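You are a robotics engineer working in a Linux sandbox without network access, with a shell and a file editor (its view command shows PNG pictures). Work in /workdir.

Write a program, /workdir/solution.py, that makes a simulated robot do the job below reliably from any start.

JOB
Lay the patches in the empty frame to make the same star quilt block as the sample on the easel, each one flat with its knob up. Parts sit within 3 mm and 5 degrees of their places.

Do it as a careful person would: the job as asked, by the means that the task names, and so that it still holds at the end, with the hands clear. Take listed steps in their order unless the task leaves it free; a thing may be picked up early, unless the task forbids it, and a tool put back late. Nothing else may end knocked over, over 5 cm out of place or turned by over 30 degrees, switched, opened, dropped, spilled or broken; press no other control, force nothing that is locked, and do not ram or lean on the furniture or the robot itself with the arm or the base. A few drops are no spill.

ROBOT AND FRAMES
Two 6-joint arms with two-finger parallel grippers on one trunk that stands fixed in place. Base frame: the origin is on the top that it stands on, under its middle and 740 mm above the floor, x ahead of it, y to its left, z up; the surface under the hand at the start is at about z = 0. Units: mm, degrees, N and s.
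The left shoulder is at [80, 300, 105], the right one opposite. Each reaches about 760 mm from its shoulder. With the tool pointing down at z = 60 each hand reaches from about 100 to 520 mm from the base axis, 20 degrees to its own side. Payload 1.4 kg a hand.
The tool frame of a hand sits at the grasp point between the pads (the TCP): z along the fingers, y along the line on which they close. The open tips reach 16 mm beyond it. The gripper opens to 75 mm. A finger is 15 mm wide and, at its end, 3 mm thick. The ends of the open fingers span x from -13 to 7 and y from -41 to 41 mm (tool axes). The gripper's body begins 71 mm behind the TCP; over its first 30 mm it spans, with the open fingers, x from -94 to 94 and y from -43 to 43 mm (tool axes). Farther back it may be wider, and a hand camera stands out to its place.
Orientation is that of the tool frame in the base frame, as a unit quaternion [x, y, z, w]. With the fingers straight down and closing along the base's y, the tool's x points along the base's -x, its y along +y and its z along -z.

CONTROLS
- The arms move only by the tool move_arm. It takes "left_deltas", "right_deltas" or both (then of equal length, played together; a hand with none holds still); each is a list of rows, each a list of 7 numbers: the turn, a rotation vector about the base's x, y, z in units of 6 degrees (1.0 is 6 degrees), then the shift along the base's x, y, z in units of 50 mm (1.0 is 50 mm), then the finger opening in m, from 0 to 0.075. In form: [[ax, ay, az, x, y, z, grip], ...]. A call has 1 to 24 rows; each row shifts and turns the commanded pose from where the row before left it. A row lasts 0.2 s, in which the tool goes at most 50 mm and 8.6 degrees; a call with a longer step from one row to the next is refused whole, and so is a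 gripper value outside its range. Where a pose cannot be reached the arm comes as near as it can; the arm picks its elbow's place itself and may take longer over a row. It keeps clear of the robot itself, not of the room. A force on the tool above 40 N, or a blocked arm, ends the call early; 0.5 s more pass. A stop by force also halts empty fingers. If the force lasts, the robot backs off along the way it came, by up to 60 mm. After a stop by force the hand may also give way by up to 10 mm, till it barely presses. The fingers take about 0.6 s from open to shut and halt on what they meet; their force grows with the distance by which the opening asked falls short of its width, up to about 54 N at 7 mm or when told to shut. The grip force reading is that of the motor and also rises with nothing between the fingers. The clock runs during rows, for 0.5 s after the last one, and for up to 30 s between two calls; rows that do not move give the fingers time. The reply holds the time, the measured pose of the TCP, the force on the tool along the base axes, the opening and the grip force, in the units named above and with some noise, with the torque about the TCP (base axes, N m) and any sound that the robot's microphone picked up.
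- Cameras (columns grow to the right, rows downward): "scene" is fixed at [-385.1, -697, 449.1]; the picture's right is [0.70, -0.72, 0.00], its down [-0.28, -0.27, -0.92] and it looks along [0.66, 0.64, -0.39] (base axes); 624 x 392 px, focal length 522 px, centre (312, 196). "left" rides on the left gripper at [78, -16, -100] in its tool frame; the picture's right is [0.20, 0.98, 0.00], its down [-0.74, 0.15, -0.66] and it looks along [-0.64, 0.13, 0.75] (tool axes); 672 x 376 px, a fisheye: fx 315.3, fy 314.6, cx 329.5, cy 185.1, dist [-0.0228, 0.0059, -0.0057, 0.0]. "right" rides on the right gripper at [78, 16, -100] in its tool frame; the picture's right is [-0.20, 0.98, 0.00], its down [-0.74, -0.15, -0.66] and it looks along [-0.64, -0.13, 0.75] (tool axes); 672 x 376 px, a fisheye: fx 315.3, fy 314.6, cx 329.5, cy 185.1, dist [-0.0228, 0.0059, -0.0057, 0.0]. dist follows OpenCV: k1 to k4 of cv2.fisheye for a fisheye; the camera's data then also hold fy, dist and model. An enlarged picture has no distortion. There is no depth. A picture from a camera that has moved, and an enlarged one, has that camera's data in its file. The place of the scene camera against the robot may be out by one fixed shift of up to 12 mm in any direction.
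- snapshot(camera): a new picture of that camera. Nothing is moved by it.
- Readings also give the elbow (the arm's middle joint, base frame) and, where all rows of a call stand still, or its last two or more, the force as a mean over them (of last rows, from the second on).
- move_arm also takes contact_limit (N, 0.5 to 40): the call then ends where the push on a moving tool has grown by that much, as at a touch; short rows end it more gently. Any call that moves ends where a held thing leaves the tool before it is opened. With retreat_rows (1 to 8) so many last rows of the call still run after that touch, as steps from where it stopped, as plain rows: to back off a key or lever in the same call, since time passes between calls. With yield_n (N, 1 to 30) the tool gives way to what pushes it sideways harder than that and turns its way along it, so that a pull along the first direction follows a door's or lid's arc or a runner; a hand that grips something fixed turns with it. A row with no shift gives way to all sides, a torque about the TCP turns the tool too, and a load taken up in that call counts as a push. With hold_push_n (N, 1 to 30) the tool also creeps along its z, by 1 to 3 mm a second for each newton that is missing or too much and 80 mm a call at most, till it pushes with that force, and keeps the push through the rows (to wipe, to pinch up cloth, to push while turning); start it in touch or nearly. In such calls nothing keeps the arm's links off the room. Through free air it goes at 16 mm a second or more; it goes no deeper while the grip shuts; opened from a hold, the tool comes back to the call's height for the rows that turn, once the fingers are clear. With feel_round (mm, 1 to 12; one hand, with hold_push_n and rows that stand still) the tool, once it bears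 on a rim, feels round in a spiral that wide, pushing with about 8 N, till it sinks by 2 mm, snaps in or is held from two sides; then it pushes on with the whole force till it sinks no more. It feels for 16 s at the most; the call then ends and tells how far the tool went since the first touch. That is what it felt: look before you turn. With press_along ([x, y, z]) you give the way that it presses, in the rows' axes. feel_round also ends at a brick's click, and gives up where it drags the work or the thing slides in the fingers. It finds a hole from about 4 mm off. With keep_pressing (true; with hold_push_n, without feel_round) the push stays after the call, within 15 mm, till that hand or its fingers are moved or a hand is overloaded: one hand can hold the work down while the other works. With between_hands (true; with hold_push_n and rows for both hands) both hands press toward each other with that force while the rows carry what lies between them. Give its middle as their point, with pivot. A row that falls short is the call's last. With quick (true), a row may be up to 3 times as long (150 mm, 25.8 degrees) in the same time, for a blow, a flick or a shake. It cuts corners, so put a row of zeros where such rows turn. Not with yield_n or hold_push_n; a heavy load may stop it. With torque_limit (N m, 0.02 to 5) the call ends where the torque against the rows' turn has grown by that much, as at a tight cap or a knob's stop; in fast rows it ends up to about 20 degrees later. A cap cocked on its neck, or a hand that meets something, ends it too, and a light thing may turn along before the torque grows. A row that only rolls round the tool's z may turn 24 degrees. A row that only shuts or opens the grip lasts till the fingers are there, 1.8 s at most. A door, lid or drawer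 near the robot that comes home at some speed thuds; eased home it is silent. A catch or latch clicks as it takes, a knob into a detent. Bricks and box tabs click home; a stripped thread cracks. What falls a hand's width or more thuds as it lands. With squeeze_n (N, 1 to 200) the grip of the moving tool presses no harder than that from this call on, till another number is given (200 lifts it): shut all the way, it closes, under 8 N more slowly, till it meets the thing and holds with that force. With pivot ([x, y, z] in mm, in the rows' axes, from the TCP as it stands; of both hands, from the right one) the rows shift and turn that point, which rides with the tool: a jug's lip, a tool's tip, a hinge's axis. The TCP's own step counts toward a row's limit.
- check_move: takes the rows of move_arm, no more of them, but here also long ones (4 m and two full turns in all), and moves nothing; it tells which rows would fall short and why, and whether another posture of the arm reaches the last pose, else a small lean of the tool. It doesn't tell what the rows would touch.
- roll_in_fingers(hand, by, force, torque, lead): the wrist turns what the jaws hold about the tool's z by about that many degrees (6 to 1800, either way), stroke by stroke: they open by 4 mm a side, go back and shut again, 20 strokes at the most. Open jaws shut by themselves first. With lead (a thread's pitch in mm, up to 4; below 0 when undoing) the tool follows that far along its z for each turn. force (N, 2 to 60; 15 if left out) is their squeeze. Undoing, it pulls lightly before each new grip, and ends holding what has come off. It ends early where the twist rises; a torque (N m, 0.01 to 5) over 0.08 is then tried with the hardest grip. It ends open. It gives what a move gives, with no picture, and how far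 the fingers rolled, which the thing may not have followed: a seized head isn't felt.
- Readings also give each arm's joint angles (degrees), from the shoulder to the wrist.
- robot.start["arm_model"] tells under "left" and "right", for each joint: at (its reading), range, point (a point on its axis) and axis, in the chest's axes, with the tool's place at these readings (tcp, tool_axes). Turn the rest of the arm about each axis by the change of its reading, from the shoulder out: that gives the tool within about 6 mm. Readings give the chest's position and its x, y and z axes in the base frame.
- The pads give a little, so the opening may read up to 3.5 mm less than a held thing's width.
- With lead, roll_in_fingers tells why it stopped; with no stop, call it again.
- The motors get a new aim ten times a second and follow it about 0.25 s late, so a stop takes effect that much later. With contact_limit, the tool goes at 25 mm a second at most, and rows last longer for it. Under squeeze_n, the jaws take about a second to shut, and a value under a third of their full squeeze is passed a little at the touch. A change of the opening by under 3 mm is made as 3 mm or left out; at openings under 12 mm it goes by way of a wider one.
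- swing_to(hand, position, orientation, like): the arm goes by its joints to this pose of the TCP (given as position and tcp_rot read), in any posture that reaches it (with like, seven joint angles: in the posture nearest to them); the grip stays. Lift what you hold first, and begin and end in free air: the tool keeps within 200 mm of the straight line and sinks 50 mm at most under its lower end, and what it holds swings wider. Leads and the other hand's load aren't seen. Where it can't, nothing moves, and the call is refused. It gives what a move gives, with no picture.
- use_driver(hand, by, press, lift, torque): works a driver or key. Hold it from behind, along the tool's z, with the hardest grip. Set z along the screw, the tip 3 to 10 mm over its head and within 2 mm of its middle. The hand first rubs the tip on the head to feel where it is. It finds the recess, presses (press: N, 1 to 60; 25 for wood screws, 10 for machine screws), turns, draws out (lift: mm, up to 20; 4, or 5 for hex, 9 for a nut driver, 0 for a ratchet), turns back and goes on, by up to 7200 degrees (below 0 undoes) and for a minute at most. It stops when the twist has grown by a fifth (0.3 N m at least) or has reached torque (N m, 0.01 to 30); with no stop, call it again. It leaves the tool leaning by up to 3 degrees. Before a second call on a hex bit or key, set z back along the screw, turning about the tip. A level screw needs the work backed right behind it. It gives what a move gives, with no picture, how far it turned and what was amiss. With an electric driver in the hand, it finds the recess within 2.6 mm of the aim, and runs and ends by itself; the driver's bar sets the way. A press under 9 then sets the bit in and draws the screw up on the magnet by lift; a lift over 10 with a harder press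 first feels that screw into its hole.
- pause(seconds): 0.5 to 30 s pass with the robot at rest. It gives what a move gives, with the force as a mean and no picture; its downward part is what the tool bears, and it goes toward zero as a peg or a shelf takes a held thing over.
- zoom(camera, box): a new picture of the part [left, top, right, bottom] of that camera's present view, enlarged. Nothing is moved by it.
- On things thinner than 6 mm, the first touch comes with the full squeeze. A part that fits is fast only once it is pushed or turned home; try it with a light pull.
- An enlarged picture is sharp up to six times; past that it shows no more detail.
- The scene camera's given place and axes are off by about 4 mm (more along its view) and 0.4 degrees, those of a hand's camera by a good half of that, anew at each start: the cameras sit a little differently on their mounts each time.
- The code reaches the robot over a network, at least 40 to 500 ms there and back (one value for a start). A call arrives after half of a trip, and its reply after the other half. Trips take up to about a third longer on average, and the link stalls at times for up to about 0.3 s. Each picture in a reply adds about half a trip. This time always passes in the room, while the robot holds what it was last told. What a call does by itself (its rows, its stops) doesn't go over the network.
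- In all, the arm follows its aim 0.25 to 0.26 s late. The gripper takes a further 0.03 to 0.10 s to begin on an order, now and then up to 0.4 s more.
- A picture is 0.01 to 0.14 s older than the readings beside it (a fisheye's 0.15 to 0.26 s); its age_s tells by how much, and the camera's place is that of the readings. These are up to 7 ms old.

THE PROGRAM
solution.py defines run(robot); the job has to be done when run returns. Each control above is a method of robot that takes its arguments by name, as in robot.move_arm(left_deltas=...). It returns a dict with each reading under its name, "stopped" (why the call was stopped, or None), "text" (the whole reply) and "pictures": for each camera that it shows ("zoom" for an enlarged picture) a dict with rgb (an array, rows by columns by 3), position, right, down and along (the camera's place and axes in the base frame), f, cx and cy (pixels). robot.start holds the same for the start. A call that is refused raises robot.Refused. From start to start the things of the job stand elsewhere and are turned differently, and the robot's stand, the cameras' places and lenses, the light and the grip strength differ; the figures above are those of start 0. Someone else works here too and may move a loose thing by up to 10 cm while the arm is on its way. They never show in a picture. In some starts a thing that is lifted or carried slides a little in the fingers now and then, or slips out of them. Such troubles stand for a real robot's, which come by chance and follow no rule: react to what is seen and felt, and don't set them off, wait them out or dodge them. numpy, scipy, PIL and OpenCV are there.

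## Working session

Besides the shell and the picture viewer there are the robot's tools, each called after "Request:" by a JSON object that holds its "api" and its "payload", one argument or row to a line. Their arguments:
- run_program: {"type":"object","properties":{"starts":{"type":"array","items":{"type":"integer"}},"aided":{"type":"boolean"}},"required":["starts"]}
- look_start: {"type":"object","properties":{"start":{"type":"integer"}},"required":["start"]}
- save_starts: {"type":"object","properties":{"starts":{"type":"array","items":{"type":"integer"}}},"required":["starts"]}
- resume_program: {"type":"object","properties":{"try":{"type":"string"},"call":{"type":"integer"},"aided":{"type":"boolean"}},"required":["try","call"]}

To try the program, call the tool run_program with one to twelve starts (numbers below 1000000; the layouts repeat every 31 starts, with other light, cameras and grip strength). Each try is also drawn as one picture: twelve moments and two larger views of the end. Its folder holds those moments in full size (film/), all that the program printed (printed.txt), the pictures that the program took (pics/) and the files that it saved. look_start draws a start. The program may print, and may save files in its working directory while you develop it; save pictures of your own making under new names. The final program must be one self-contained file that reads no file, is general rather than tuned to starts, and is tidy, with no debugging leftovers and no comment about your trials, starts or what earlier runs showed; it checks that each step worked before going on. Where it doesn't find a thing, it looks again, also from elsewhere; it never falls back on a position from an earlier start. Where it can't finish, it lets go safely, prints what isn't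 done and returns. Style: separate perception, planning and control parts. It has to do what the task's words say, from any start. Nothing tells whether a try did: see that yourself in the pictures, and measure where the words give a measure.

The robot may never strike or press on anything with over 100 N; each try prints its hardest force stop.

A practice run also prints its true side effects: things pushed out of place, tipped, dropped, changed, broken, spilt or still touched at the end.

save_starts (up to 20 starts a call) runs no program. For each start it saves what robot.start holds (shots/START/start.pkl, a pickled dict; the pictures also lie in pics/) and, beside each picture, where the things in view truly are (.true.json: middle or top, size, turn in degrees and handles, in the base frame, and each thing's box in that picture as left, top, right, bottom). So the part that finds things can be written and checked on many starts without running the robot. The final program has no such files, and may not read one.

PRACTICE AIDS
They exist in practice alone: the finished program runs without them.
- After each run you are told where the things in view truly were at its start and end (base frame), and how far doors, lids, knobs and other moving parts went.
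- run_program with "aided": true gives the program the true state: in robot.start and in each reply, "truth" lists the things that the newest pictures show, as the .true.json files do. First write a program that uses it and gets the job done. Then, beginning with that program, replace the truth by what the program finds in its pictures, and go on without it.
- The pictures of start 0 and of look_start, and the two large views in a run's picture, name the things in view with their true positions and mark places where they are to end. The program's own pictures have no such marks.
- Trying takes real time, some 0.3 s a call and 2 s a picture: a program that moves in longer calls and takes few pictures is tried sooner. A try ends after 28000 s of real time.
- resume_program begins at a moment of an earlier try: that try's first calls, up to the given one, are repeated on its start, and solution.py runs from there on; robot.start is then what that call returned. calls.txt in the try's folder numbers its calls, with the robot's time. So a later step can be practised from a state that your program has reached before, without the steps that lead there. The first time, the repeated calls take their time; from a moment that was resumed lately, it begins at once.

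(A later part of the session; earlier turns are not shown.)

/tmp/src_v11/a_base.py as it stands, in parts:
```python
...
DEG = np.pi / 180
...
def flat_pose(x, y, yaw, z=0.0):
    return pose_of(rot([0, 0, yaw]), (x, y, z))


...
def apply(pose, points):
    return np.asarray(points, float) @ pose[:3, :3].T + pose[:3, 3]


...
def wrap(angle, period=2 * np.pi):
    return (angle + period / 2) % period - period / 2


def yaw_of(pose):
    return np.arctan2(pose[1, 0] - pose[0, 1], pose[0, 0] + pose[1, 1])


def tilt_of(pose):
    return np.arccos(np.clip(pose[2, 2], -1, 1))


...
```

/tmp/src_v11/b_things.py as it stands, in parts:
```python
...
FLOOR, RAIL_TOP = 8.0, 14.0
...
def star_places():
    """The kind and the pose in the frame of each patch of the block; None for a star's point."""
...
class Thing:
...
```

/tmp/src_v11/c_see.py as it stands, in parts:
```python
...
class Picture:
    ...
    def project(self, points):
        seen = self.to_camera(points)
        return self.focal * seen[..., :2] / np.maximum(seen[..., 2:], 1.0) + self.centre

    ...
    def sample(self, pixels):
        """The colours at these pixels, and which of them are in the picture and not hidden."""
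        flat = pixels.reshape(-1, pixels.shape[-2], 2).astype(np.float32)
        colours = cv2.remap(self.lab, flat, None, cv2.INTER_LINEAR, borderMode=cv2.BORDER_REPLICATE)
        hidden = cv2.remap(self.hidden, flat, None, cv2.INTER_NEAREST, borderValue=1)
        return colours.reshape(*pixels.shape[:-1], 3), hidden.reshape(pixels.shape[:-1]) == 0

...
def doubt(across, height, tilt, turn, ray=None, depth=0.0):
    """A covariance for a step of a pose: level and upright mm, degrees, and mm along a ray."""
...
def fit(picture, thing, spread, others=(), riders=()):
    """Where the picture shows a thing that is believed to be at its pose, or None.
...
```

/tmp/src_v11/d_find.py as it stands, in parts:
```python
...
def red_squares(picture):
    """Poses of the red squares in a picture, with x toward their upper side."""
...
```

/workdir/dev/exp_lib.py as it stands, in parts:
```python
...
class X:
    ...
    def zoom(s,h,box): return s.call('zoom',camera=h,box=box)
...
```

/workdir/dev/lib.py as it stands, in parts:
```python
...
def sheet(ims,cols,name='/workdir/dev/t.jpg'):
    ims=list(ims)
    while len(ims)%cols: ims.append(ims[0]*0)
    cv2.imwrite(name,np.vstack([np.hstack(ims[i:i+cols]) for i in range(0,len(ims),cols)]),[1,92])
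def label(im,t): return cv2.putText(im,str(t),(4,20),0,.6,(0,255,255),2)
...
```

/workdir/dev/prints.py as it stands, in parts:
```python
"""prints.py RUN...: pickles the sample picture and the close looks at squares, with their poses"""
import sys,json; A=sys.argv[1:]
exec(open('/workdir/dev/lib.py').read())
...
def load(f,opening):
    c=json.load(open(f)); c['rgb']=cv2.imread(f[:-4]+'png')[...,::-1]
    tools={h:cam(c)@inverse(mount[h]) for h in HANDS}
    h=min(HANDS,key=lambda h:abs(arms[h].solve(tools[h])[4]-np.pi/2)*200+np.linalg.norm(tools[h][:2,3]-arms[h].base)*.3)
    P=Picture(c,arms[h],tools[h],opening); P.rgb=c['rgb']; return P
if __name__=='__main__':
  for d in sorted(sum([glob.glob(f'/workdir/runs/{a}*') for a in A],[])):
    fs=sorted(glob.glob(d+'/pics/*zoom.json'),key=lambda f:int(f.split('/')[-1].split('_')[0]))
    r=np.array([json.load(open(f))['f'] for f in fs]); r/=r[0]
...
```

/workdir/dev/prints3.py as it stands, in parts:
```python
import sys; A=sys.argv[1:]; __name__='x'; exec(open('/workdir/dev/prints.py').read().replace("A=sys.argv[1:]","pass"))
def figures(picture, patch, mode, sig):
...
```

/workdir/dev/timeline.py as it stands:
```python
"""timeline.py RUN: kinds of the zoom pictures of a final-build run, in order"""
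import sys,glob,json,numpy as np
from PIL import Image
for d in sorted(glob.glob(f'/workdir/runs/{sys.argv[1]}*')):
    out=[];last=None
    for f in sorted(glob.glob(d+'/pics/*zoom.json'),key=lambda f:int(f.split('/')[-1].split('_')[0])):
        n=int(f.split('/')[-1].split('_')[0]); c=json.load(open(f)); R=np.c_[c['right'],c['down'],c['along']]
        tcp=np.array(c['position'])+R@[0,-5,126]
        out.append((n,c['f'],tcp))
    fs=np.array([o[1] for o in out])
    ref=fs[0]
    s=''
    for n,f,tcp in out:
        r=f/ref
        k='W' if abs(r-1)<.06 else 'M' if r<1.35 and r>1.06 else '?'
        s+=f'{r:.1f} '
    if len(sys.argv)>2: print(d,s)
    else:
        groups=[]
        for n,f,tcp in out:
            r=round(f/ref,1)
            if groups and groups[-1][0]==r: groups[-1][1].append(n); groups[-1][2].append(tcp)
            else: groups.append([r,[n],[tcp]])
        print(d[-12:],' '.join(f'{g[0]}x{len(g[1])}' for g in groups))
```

```bash
cd /workdir && export OMP_NUM_THREADS=1 OPENBLAS_NUM_THREADS=1 && cat runs/04[0]_start*/printed.txt | wc -c && cat > dev/ends.py <<'EOF'
"""ends.py RUN...: the finished block of each try, from above, as the median of the last looks"""
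import sys; A=sys.argv[1:]; __name__='x'; exec(open('/workdir/dev/prints.py').read().replace("A=sys.argv[1:]","pass"))
ims=[]
for d in sorted(sum([glob.glob(f'/workdir/runs/{a}*') for a in A],[])):
    fs=sorted(glob.glob(d+'/pics/*zoom.json'),key=lambda f:int(f.split('/')[-1].split('_')[0]))
    best=None
    for f in fs[-5:]:
        P=load(f,20)
        for pose in red_squares(P):
            if tilt_of(pose)>15*DEG or abs(pose[2,3])>40: continue
            pose=pose@flat_pose(0,0,wrap(yaw_of(pose),np.pi/2)-yaw_of(pose),-FLOOR)
            riders=[Thing(k,pose@p) for k,p in star_places() if k]
            F=fit(P,Thing('frame',pose),doubt(3,4,2,1.5),(),riders)
            if not F: continue
            g=np.linspace(112,-112,300); X,Y=np.meshgrid(g,g,indexing='ij')
            pts=apply(F.pose,np.stack([X,Y,16+0*X],-1).reshape(-1,3)); px=P.project(pts).astype(np.float32).reshape(300,300,2)
            score=F.support+P.sample(px)[1].mean()
            if best is None or score>best[0]: best=score,cv2.remap(np.ascontiguousarray(P.rgb),px,None,cv2.INTER_CUBIC)[...,::-1]
        if best and best[0]>1.85: break
    im=np.ascontiguousarray((255*(best[1]/255.)**.8).astype(np.uint8)) if best else np.zeros((300,300,3),np.uint8)
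    ims.append(label(im,d[-3:]))
sheet(ims,5)
EOF
python3 dev/ends.py 039 040; (python3 dev/timeline.py 039; python3 dev/timeline.py 040) | sed 's/1.0x20 1.8x1//; s/2.7x2 1.3x[4-7] /./g; s/2.7x5 1.3x[4-7] /R/g; s/2.7x3 1.3x[4-7] /q/g; s/2.7x4 1.3x[4-7] /qq/g'
```

```text
0
039_start204  R.2.7x2 1.3x10 q....2.7x6 1.3x4 ........1.0x5
039_start205  1.0x4 R..q..2.7x2 1.3x10 R.........1.0x5
039_start206  .qq.q.............1.0x5
039_start207  1.0x9 .R.....R2.7x6 1.3x4 ........1.0x5
039_start208  q.q.2.7x2 1.3x9 ...R........1.0x5
039_start209  .q.q....q........1.0x5
039_start210  q.q....2.7x2 1.3x11 q........1.0x5
039_start211  1.0x4 q.q.....q.......R1.0x5
039_start212  qq..2.7x6 1.3x5 .2.7x2 1.3x10 .R.........1.0x5
039_start213  qq.qq.2.7x2 1.3x8 2.7x2 1.3x10 R2.7x5 1.0x3 ..2.7x1 1.0x1 ......R1.0x5
039_start214  2.7x3 1.0x1 ..2.7x3 1.3x8 q.2.7x2 1.3x9 .R2.7x3 1.3x10 ......RR1.0x5
039_start215  qq.q2.7x2 1.3x10 1.0x5 ..1.0x5 ..q.......2.7x2 1.3x12 q1.0x1 .1.0x5
040_start216  R2.7x2 1.3x8 1.0x5 .R2.7x2 1.3x9 ..1.0x5 .q....1.0x5 ....1.0x5
040_start217  q.qR....q........1.0x5
040_start218  1.0x3 qq..q.2.7x2 1.3x8 .2.7x2 1.3x19 1.0x5 q........1.0x5
040_start219  qq.qq.2.7x1 1.0x1 ...2.7x2 1.3x8 q........1.0x5
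040_start220  qq..q..2.7x2 1.3x13 1.0x5 .......2.7x1 1.0x2 ..2.7x2 1.3x8 1.0x5
040_start221  qqqq...2.7x2 1.3x8 2.7x2 1.3x9 .......R1.0x5
040_start222  qq.q...R2.7x3 1.3x8 ........1.0x5
040_start223  qqqq.2.7x1 1.0x1 2.7x6 1.3x5 ....q........1.0x5
```

View /workdir/dev/t.jpg

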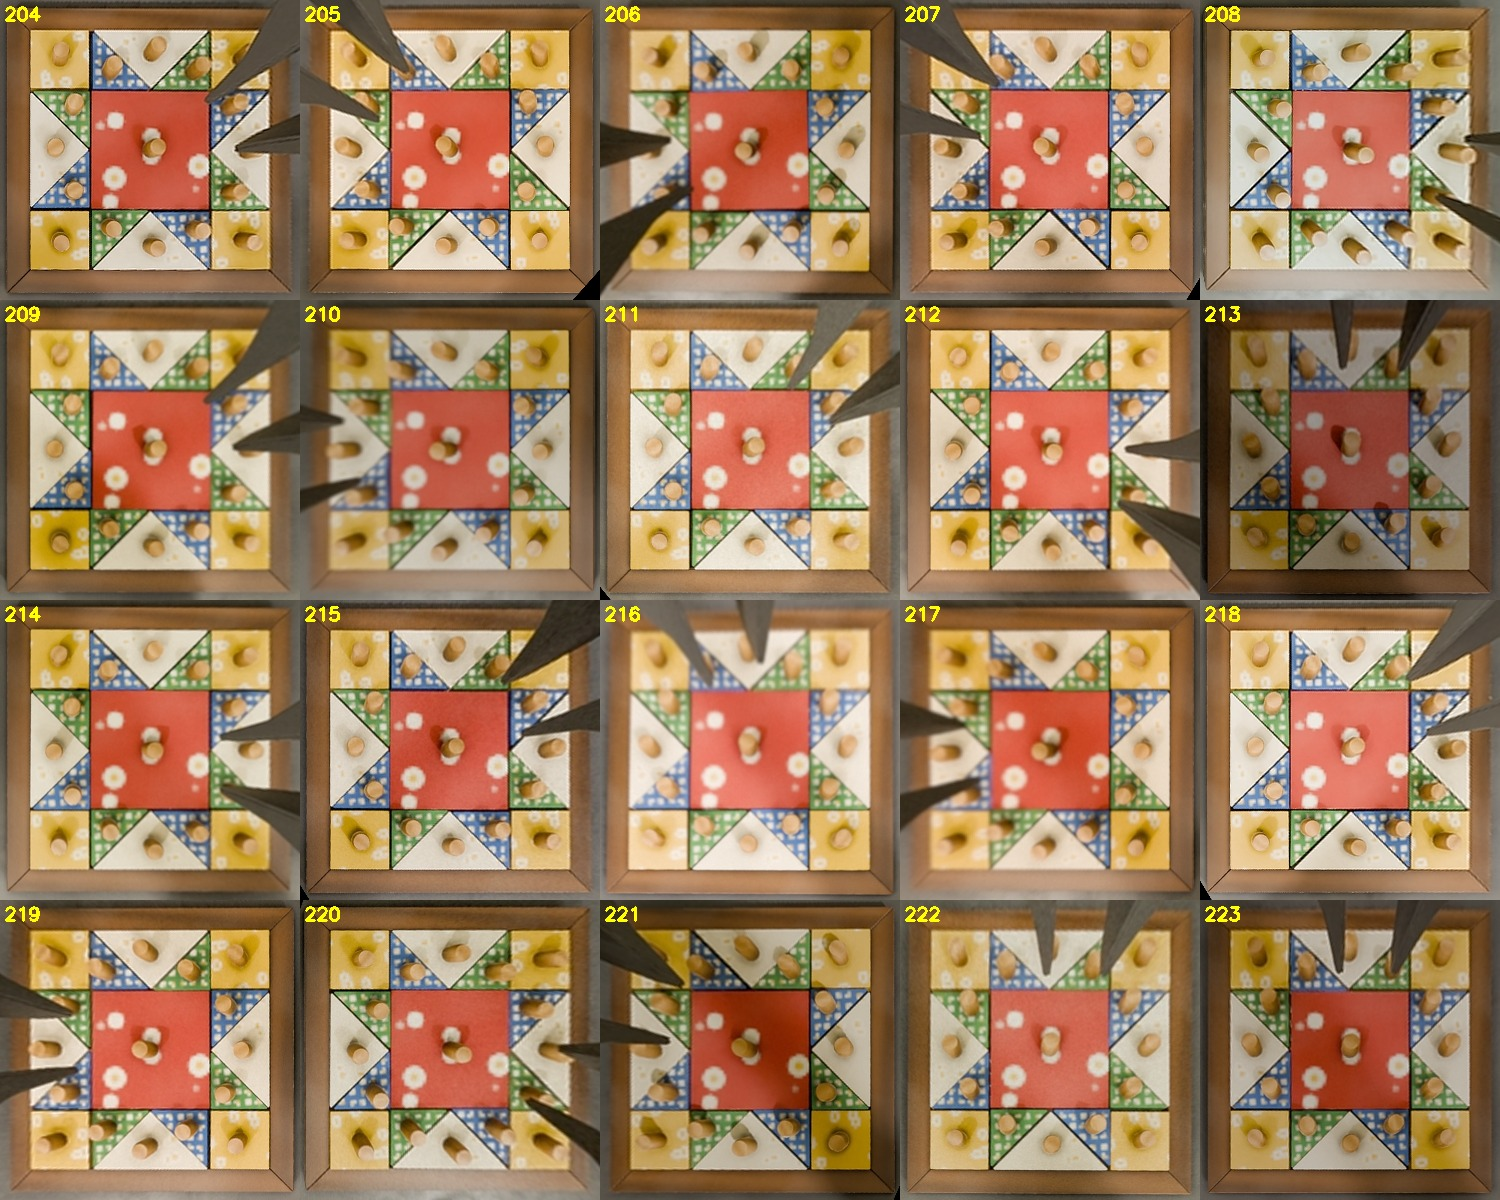

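```bash
cd /workdir && export OMP_NUM_THREADS=1 OPENBLAS_NUM_THREADS=1 && cat > dev/odd.py <<'EOF'
import sys,glob,json,numpy as np,cv2
rows=[]
for d in sorted(sum([glob.glob(f'/workdir/runs/{a}*') for a in sys.argv[1:]],[])):
    fs=sorted(glob.glob(d+'/pics/*zoom.json'),key=lambda f:int(f.split('/')[-1].split('_')[0]))
    cs=[json.load(open(f)) for f in fs]; r=np.array([c['f'] for c in cs])/cs[0]['f']
    wide=abs(r-1)<.08; first=np.flatnonzero(r>2.4)[0]; i=first
    while i<len(r):
        if wide[i]:
            j=i
            while j<len(r) and wide[j]: j+=1
            if j-i!=5:
                ims=[]
                for k in (i-4,i-3,i-2,i-1,j-1,j):
                    c=cs[k]; tcp=np.array(c['position'])+np.c_[c['right'],c['down'],c['along']]@[0,-5,126]
                    im=cv2.resize(cv2.imread(fs[k][:-4]+'png'),(260,210),interpolation=cv2.INTER_AREA)
                    im=np.ascontiguousarray((255*(im/255.)**.7).astype(np.uint8))
                    ims.append(cv2.putText(im,f'{d[-3:]}/{k} ({tcp[0]:.0f},{tcp[1]:.0f})',(4,16),0,.5,(0,255,255),1))
                rows.append(np.hstack(ims))
            i=j
        else: i+=1
cv2.imwrite('/workdir/dev/t.jpg',np.vstack(rows),[1,90]); print(len(rows))
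EOF
python3 dev/odd.py 039 040
```

```text
7
```

View /workdir/dev/t.jpg

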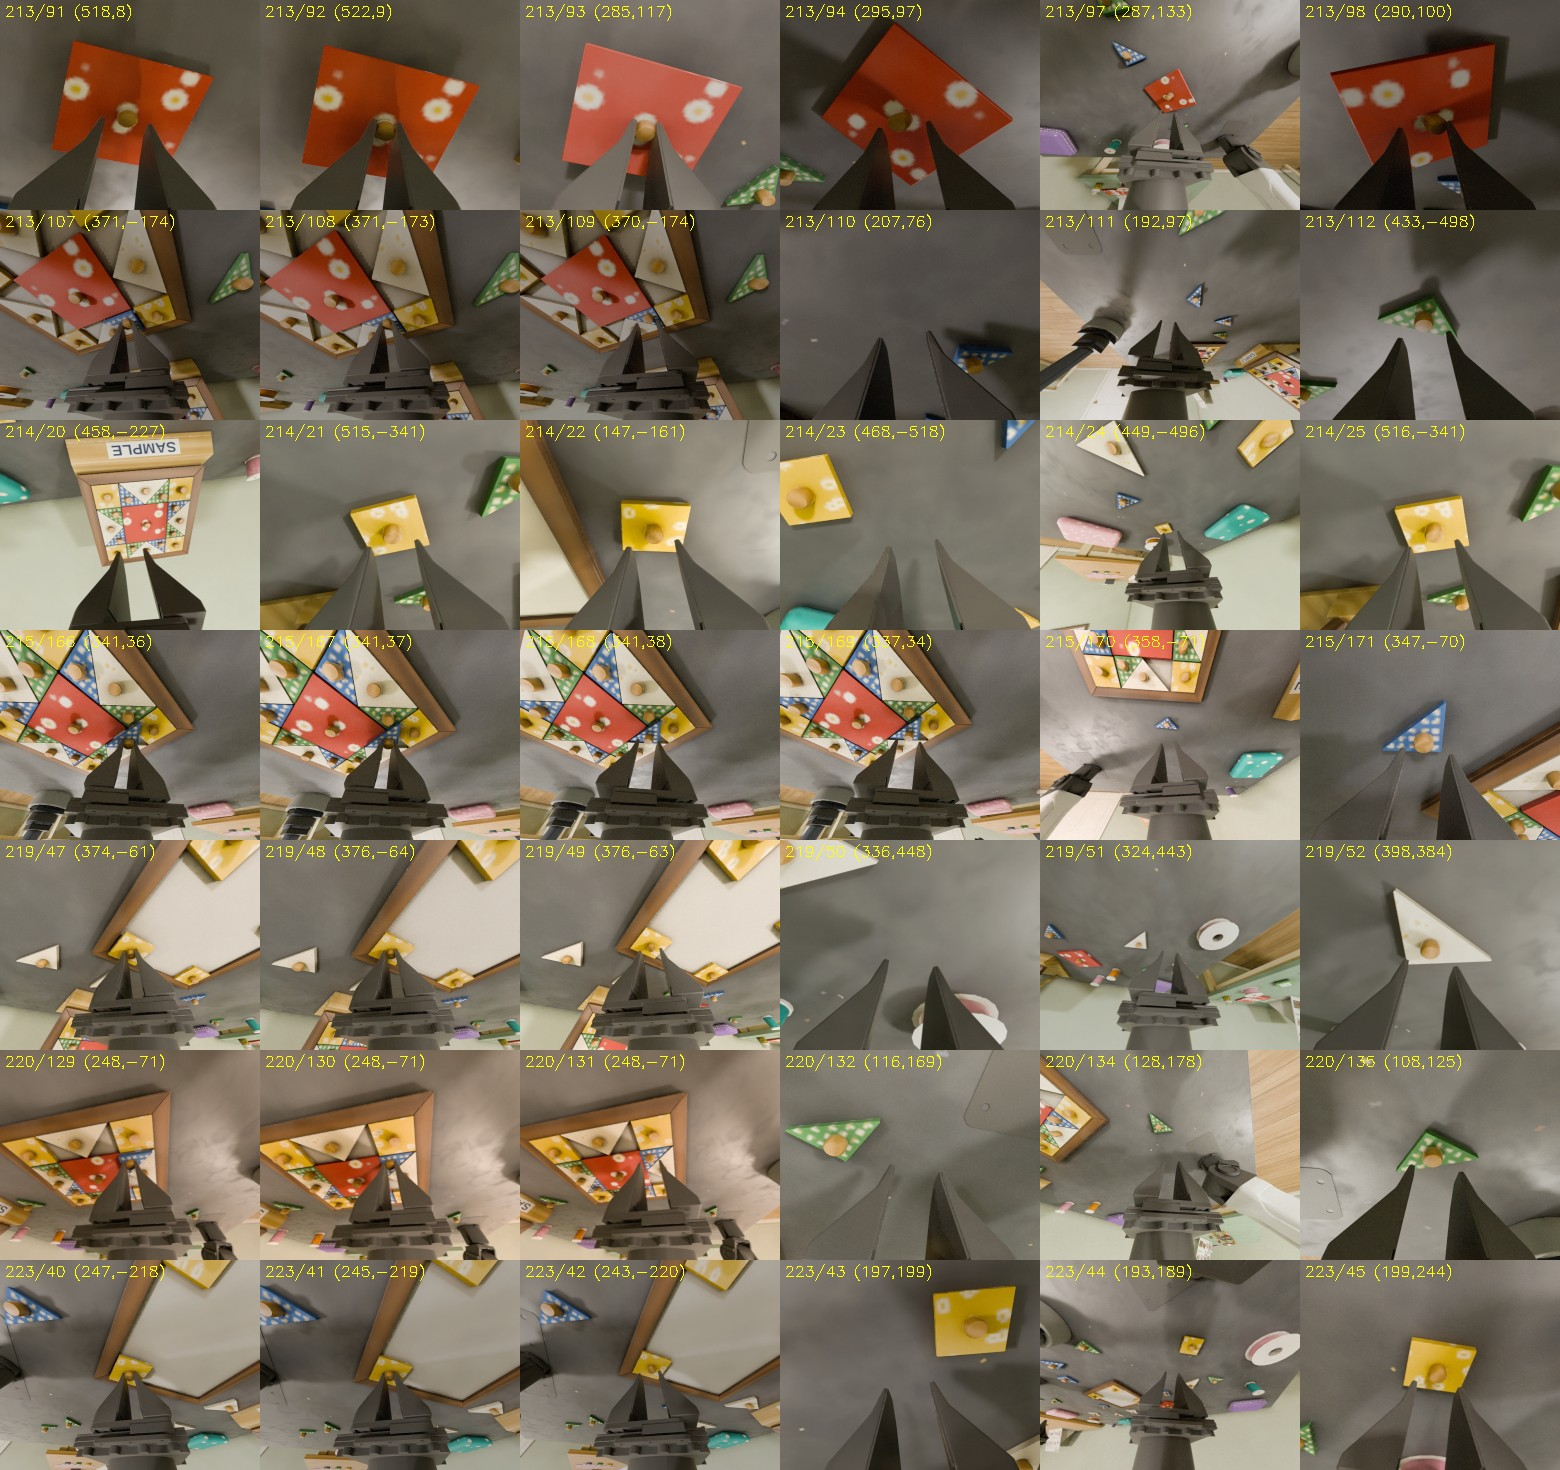

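```bash
cd /workdir && cmp solution.py /tmp/sol_final_v11.py && cmp solution.py runs/040_start223/solution.py && grep -n "^import\|^from\|print(" solution.py; grep -nci "truth\|imwrite\|pickle\|start [0-9]" solution.py
```

```text
9:import itertools
10:from collections import Counter
11:from contextlib import suppress
12:from dataclasses import dataclass
14:import cv2
15:import numpy as np
16:from scipy.spatial.transform import Rotation
1356:def footprint(thing):
1372:    outline, shifts = footprint(patch), grid(2.0, 0.1)
1373:    gaps = [gap_between(outline, footprint(other), shifts) for other in neighbours]
1380:    return gap_between(footprint(one), footprint(other)) < -3
1391:        spots = spots[outside_by(footprint(thing), spots) > radius + 14]
2138:        print(f"Not done: {trouble}.")
2141:        print(f"Not done: {line}.")
0
```

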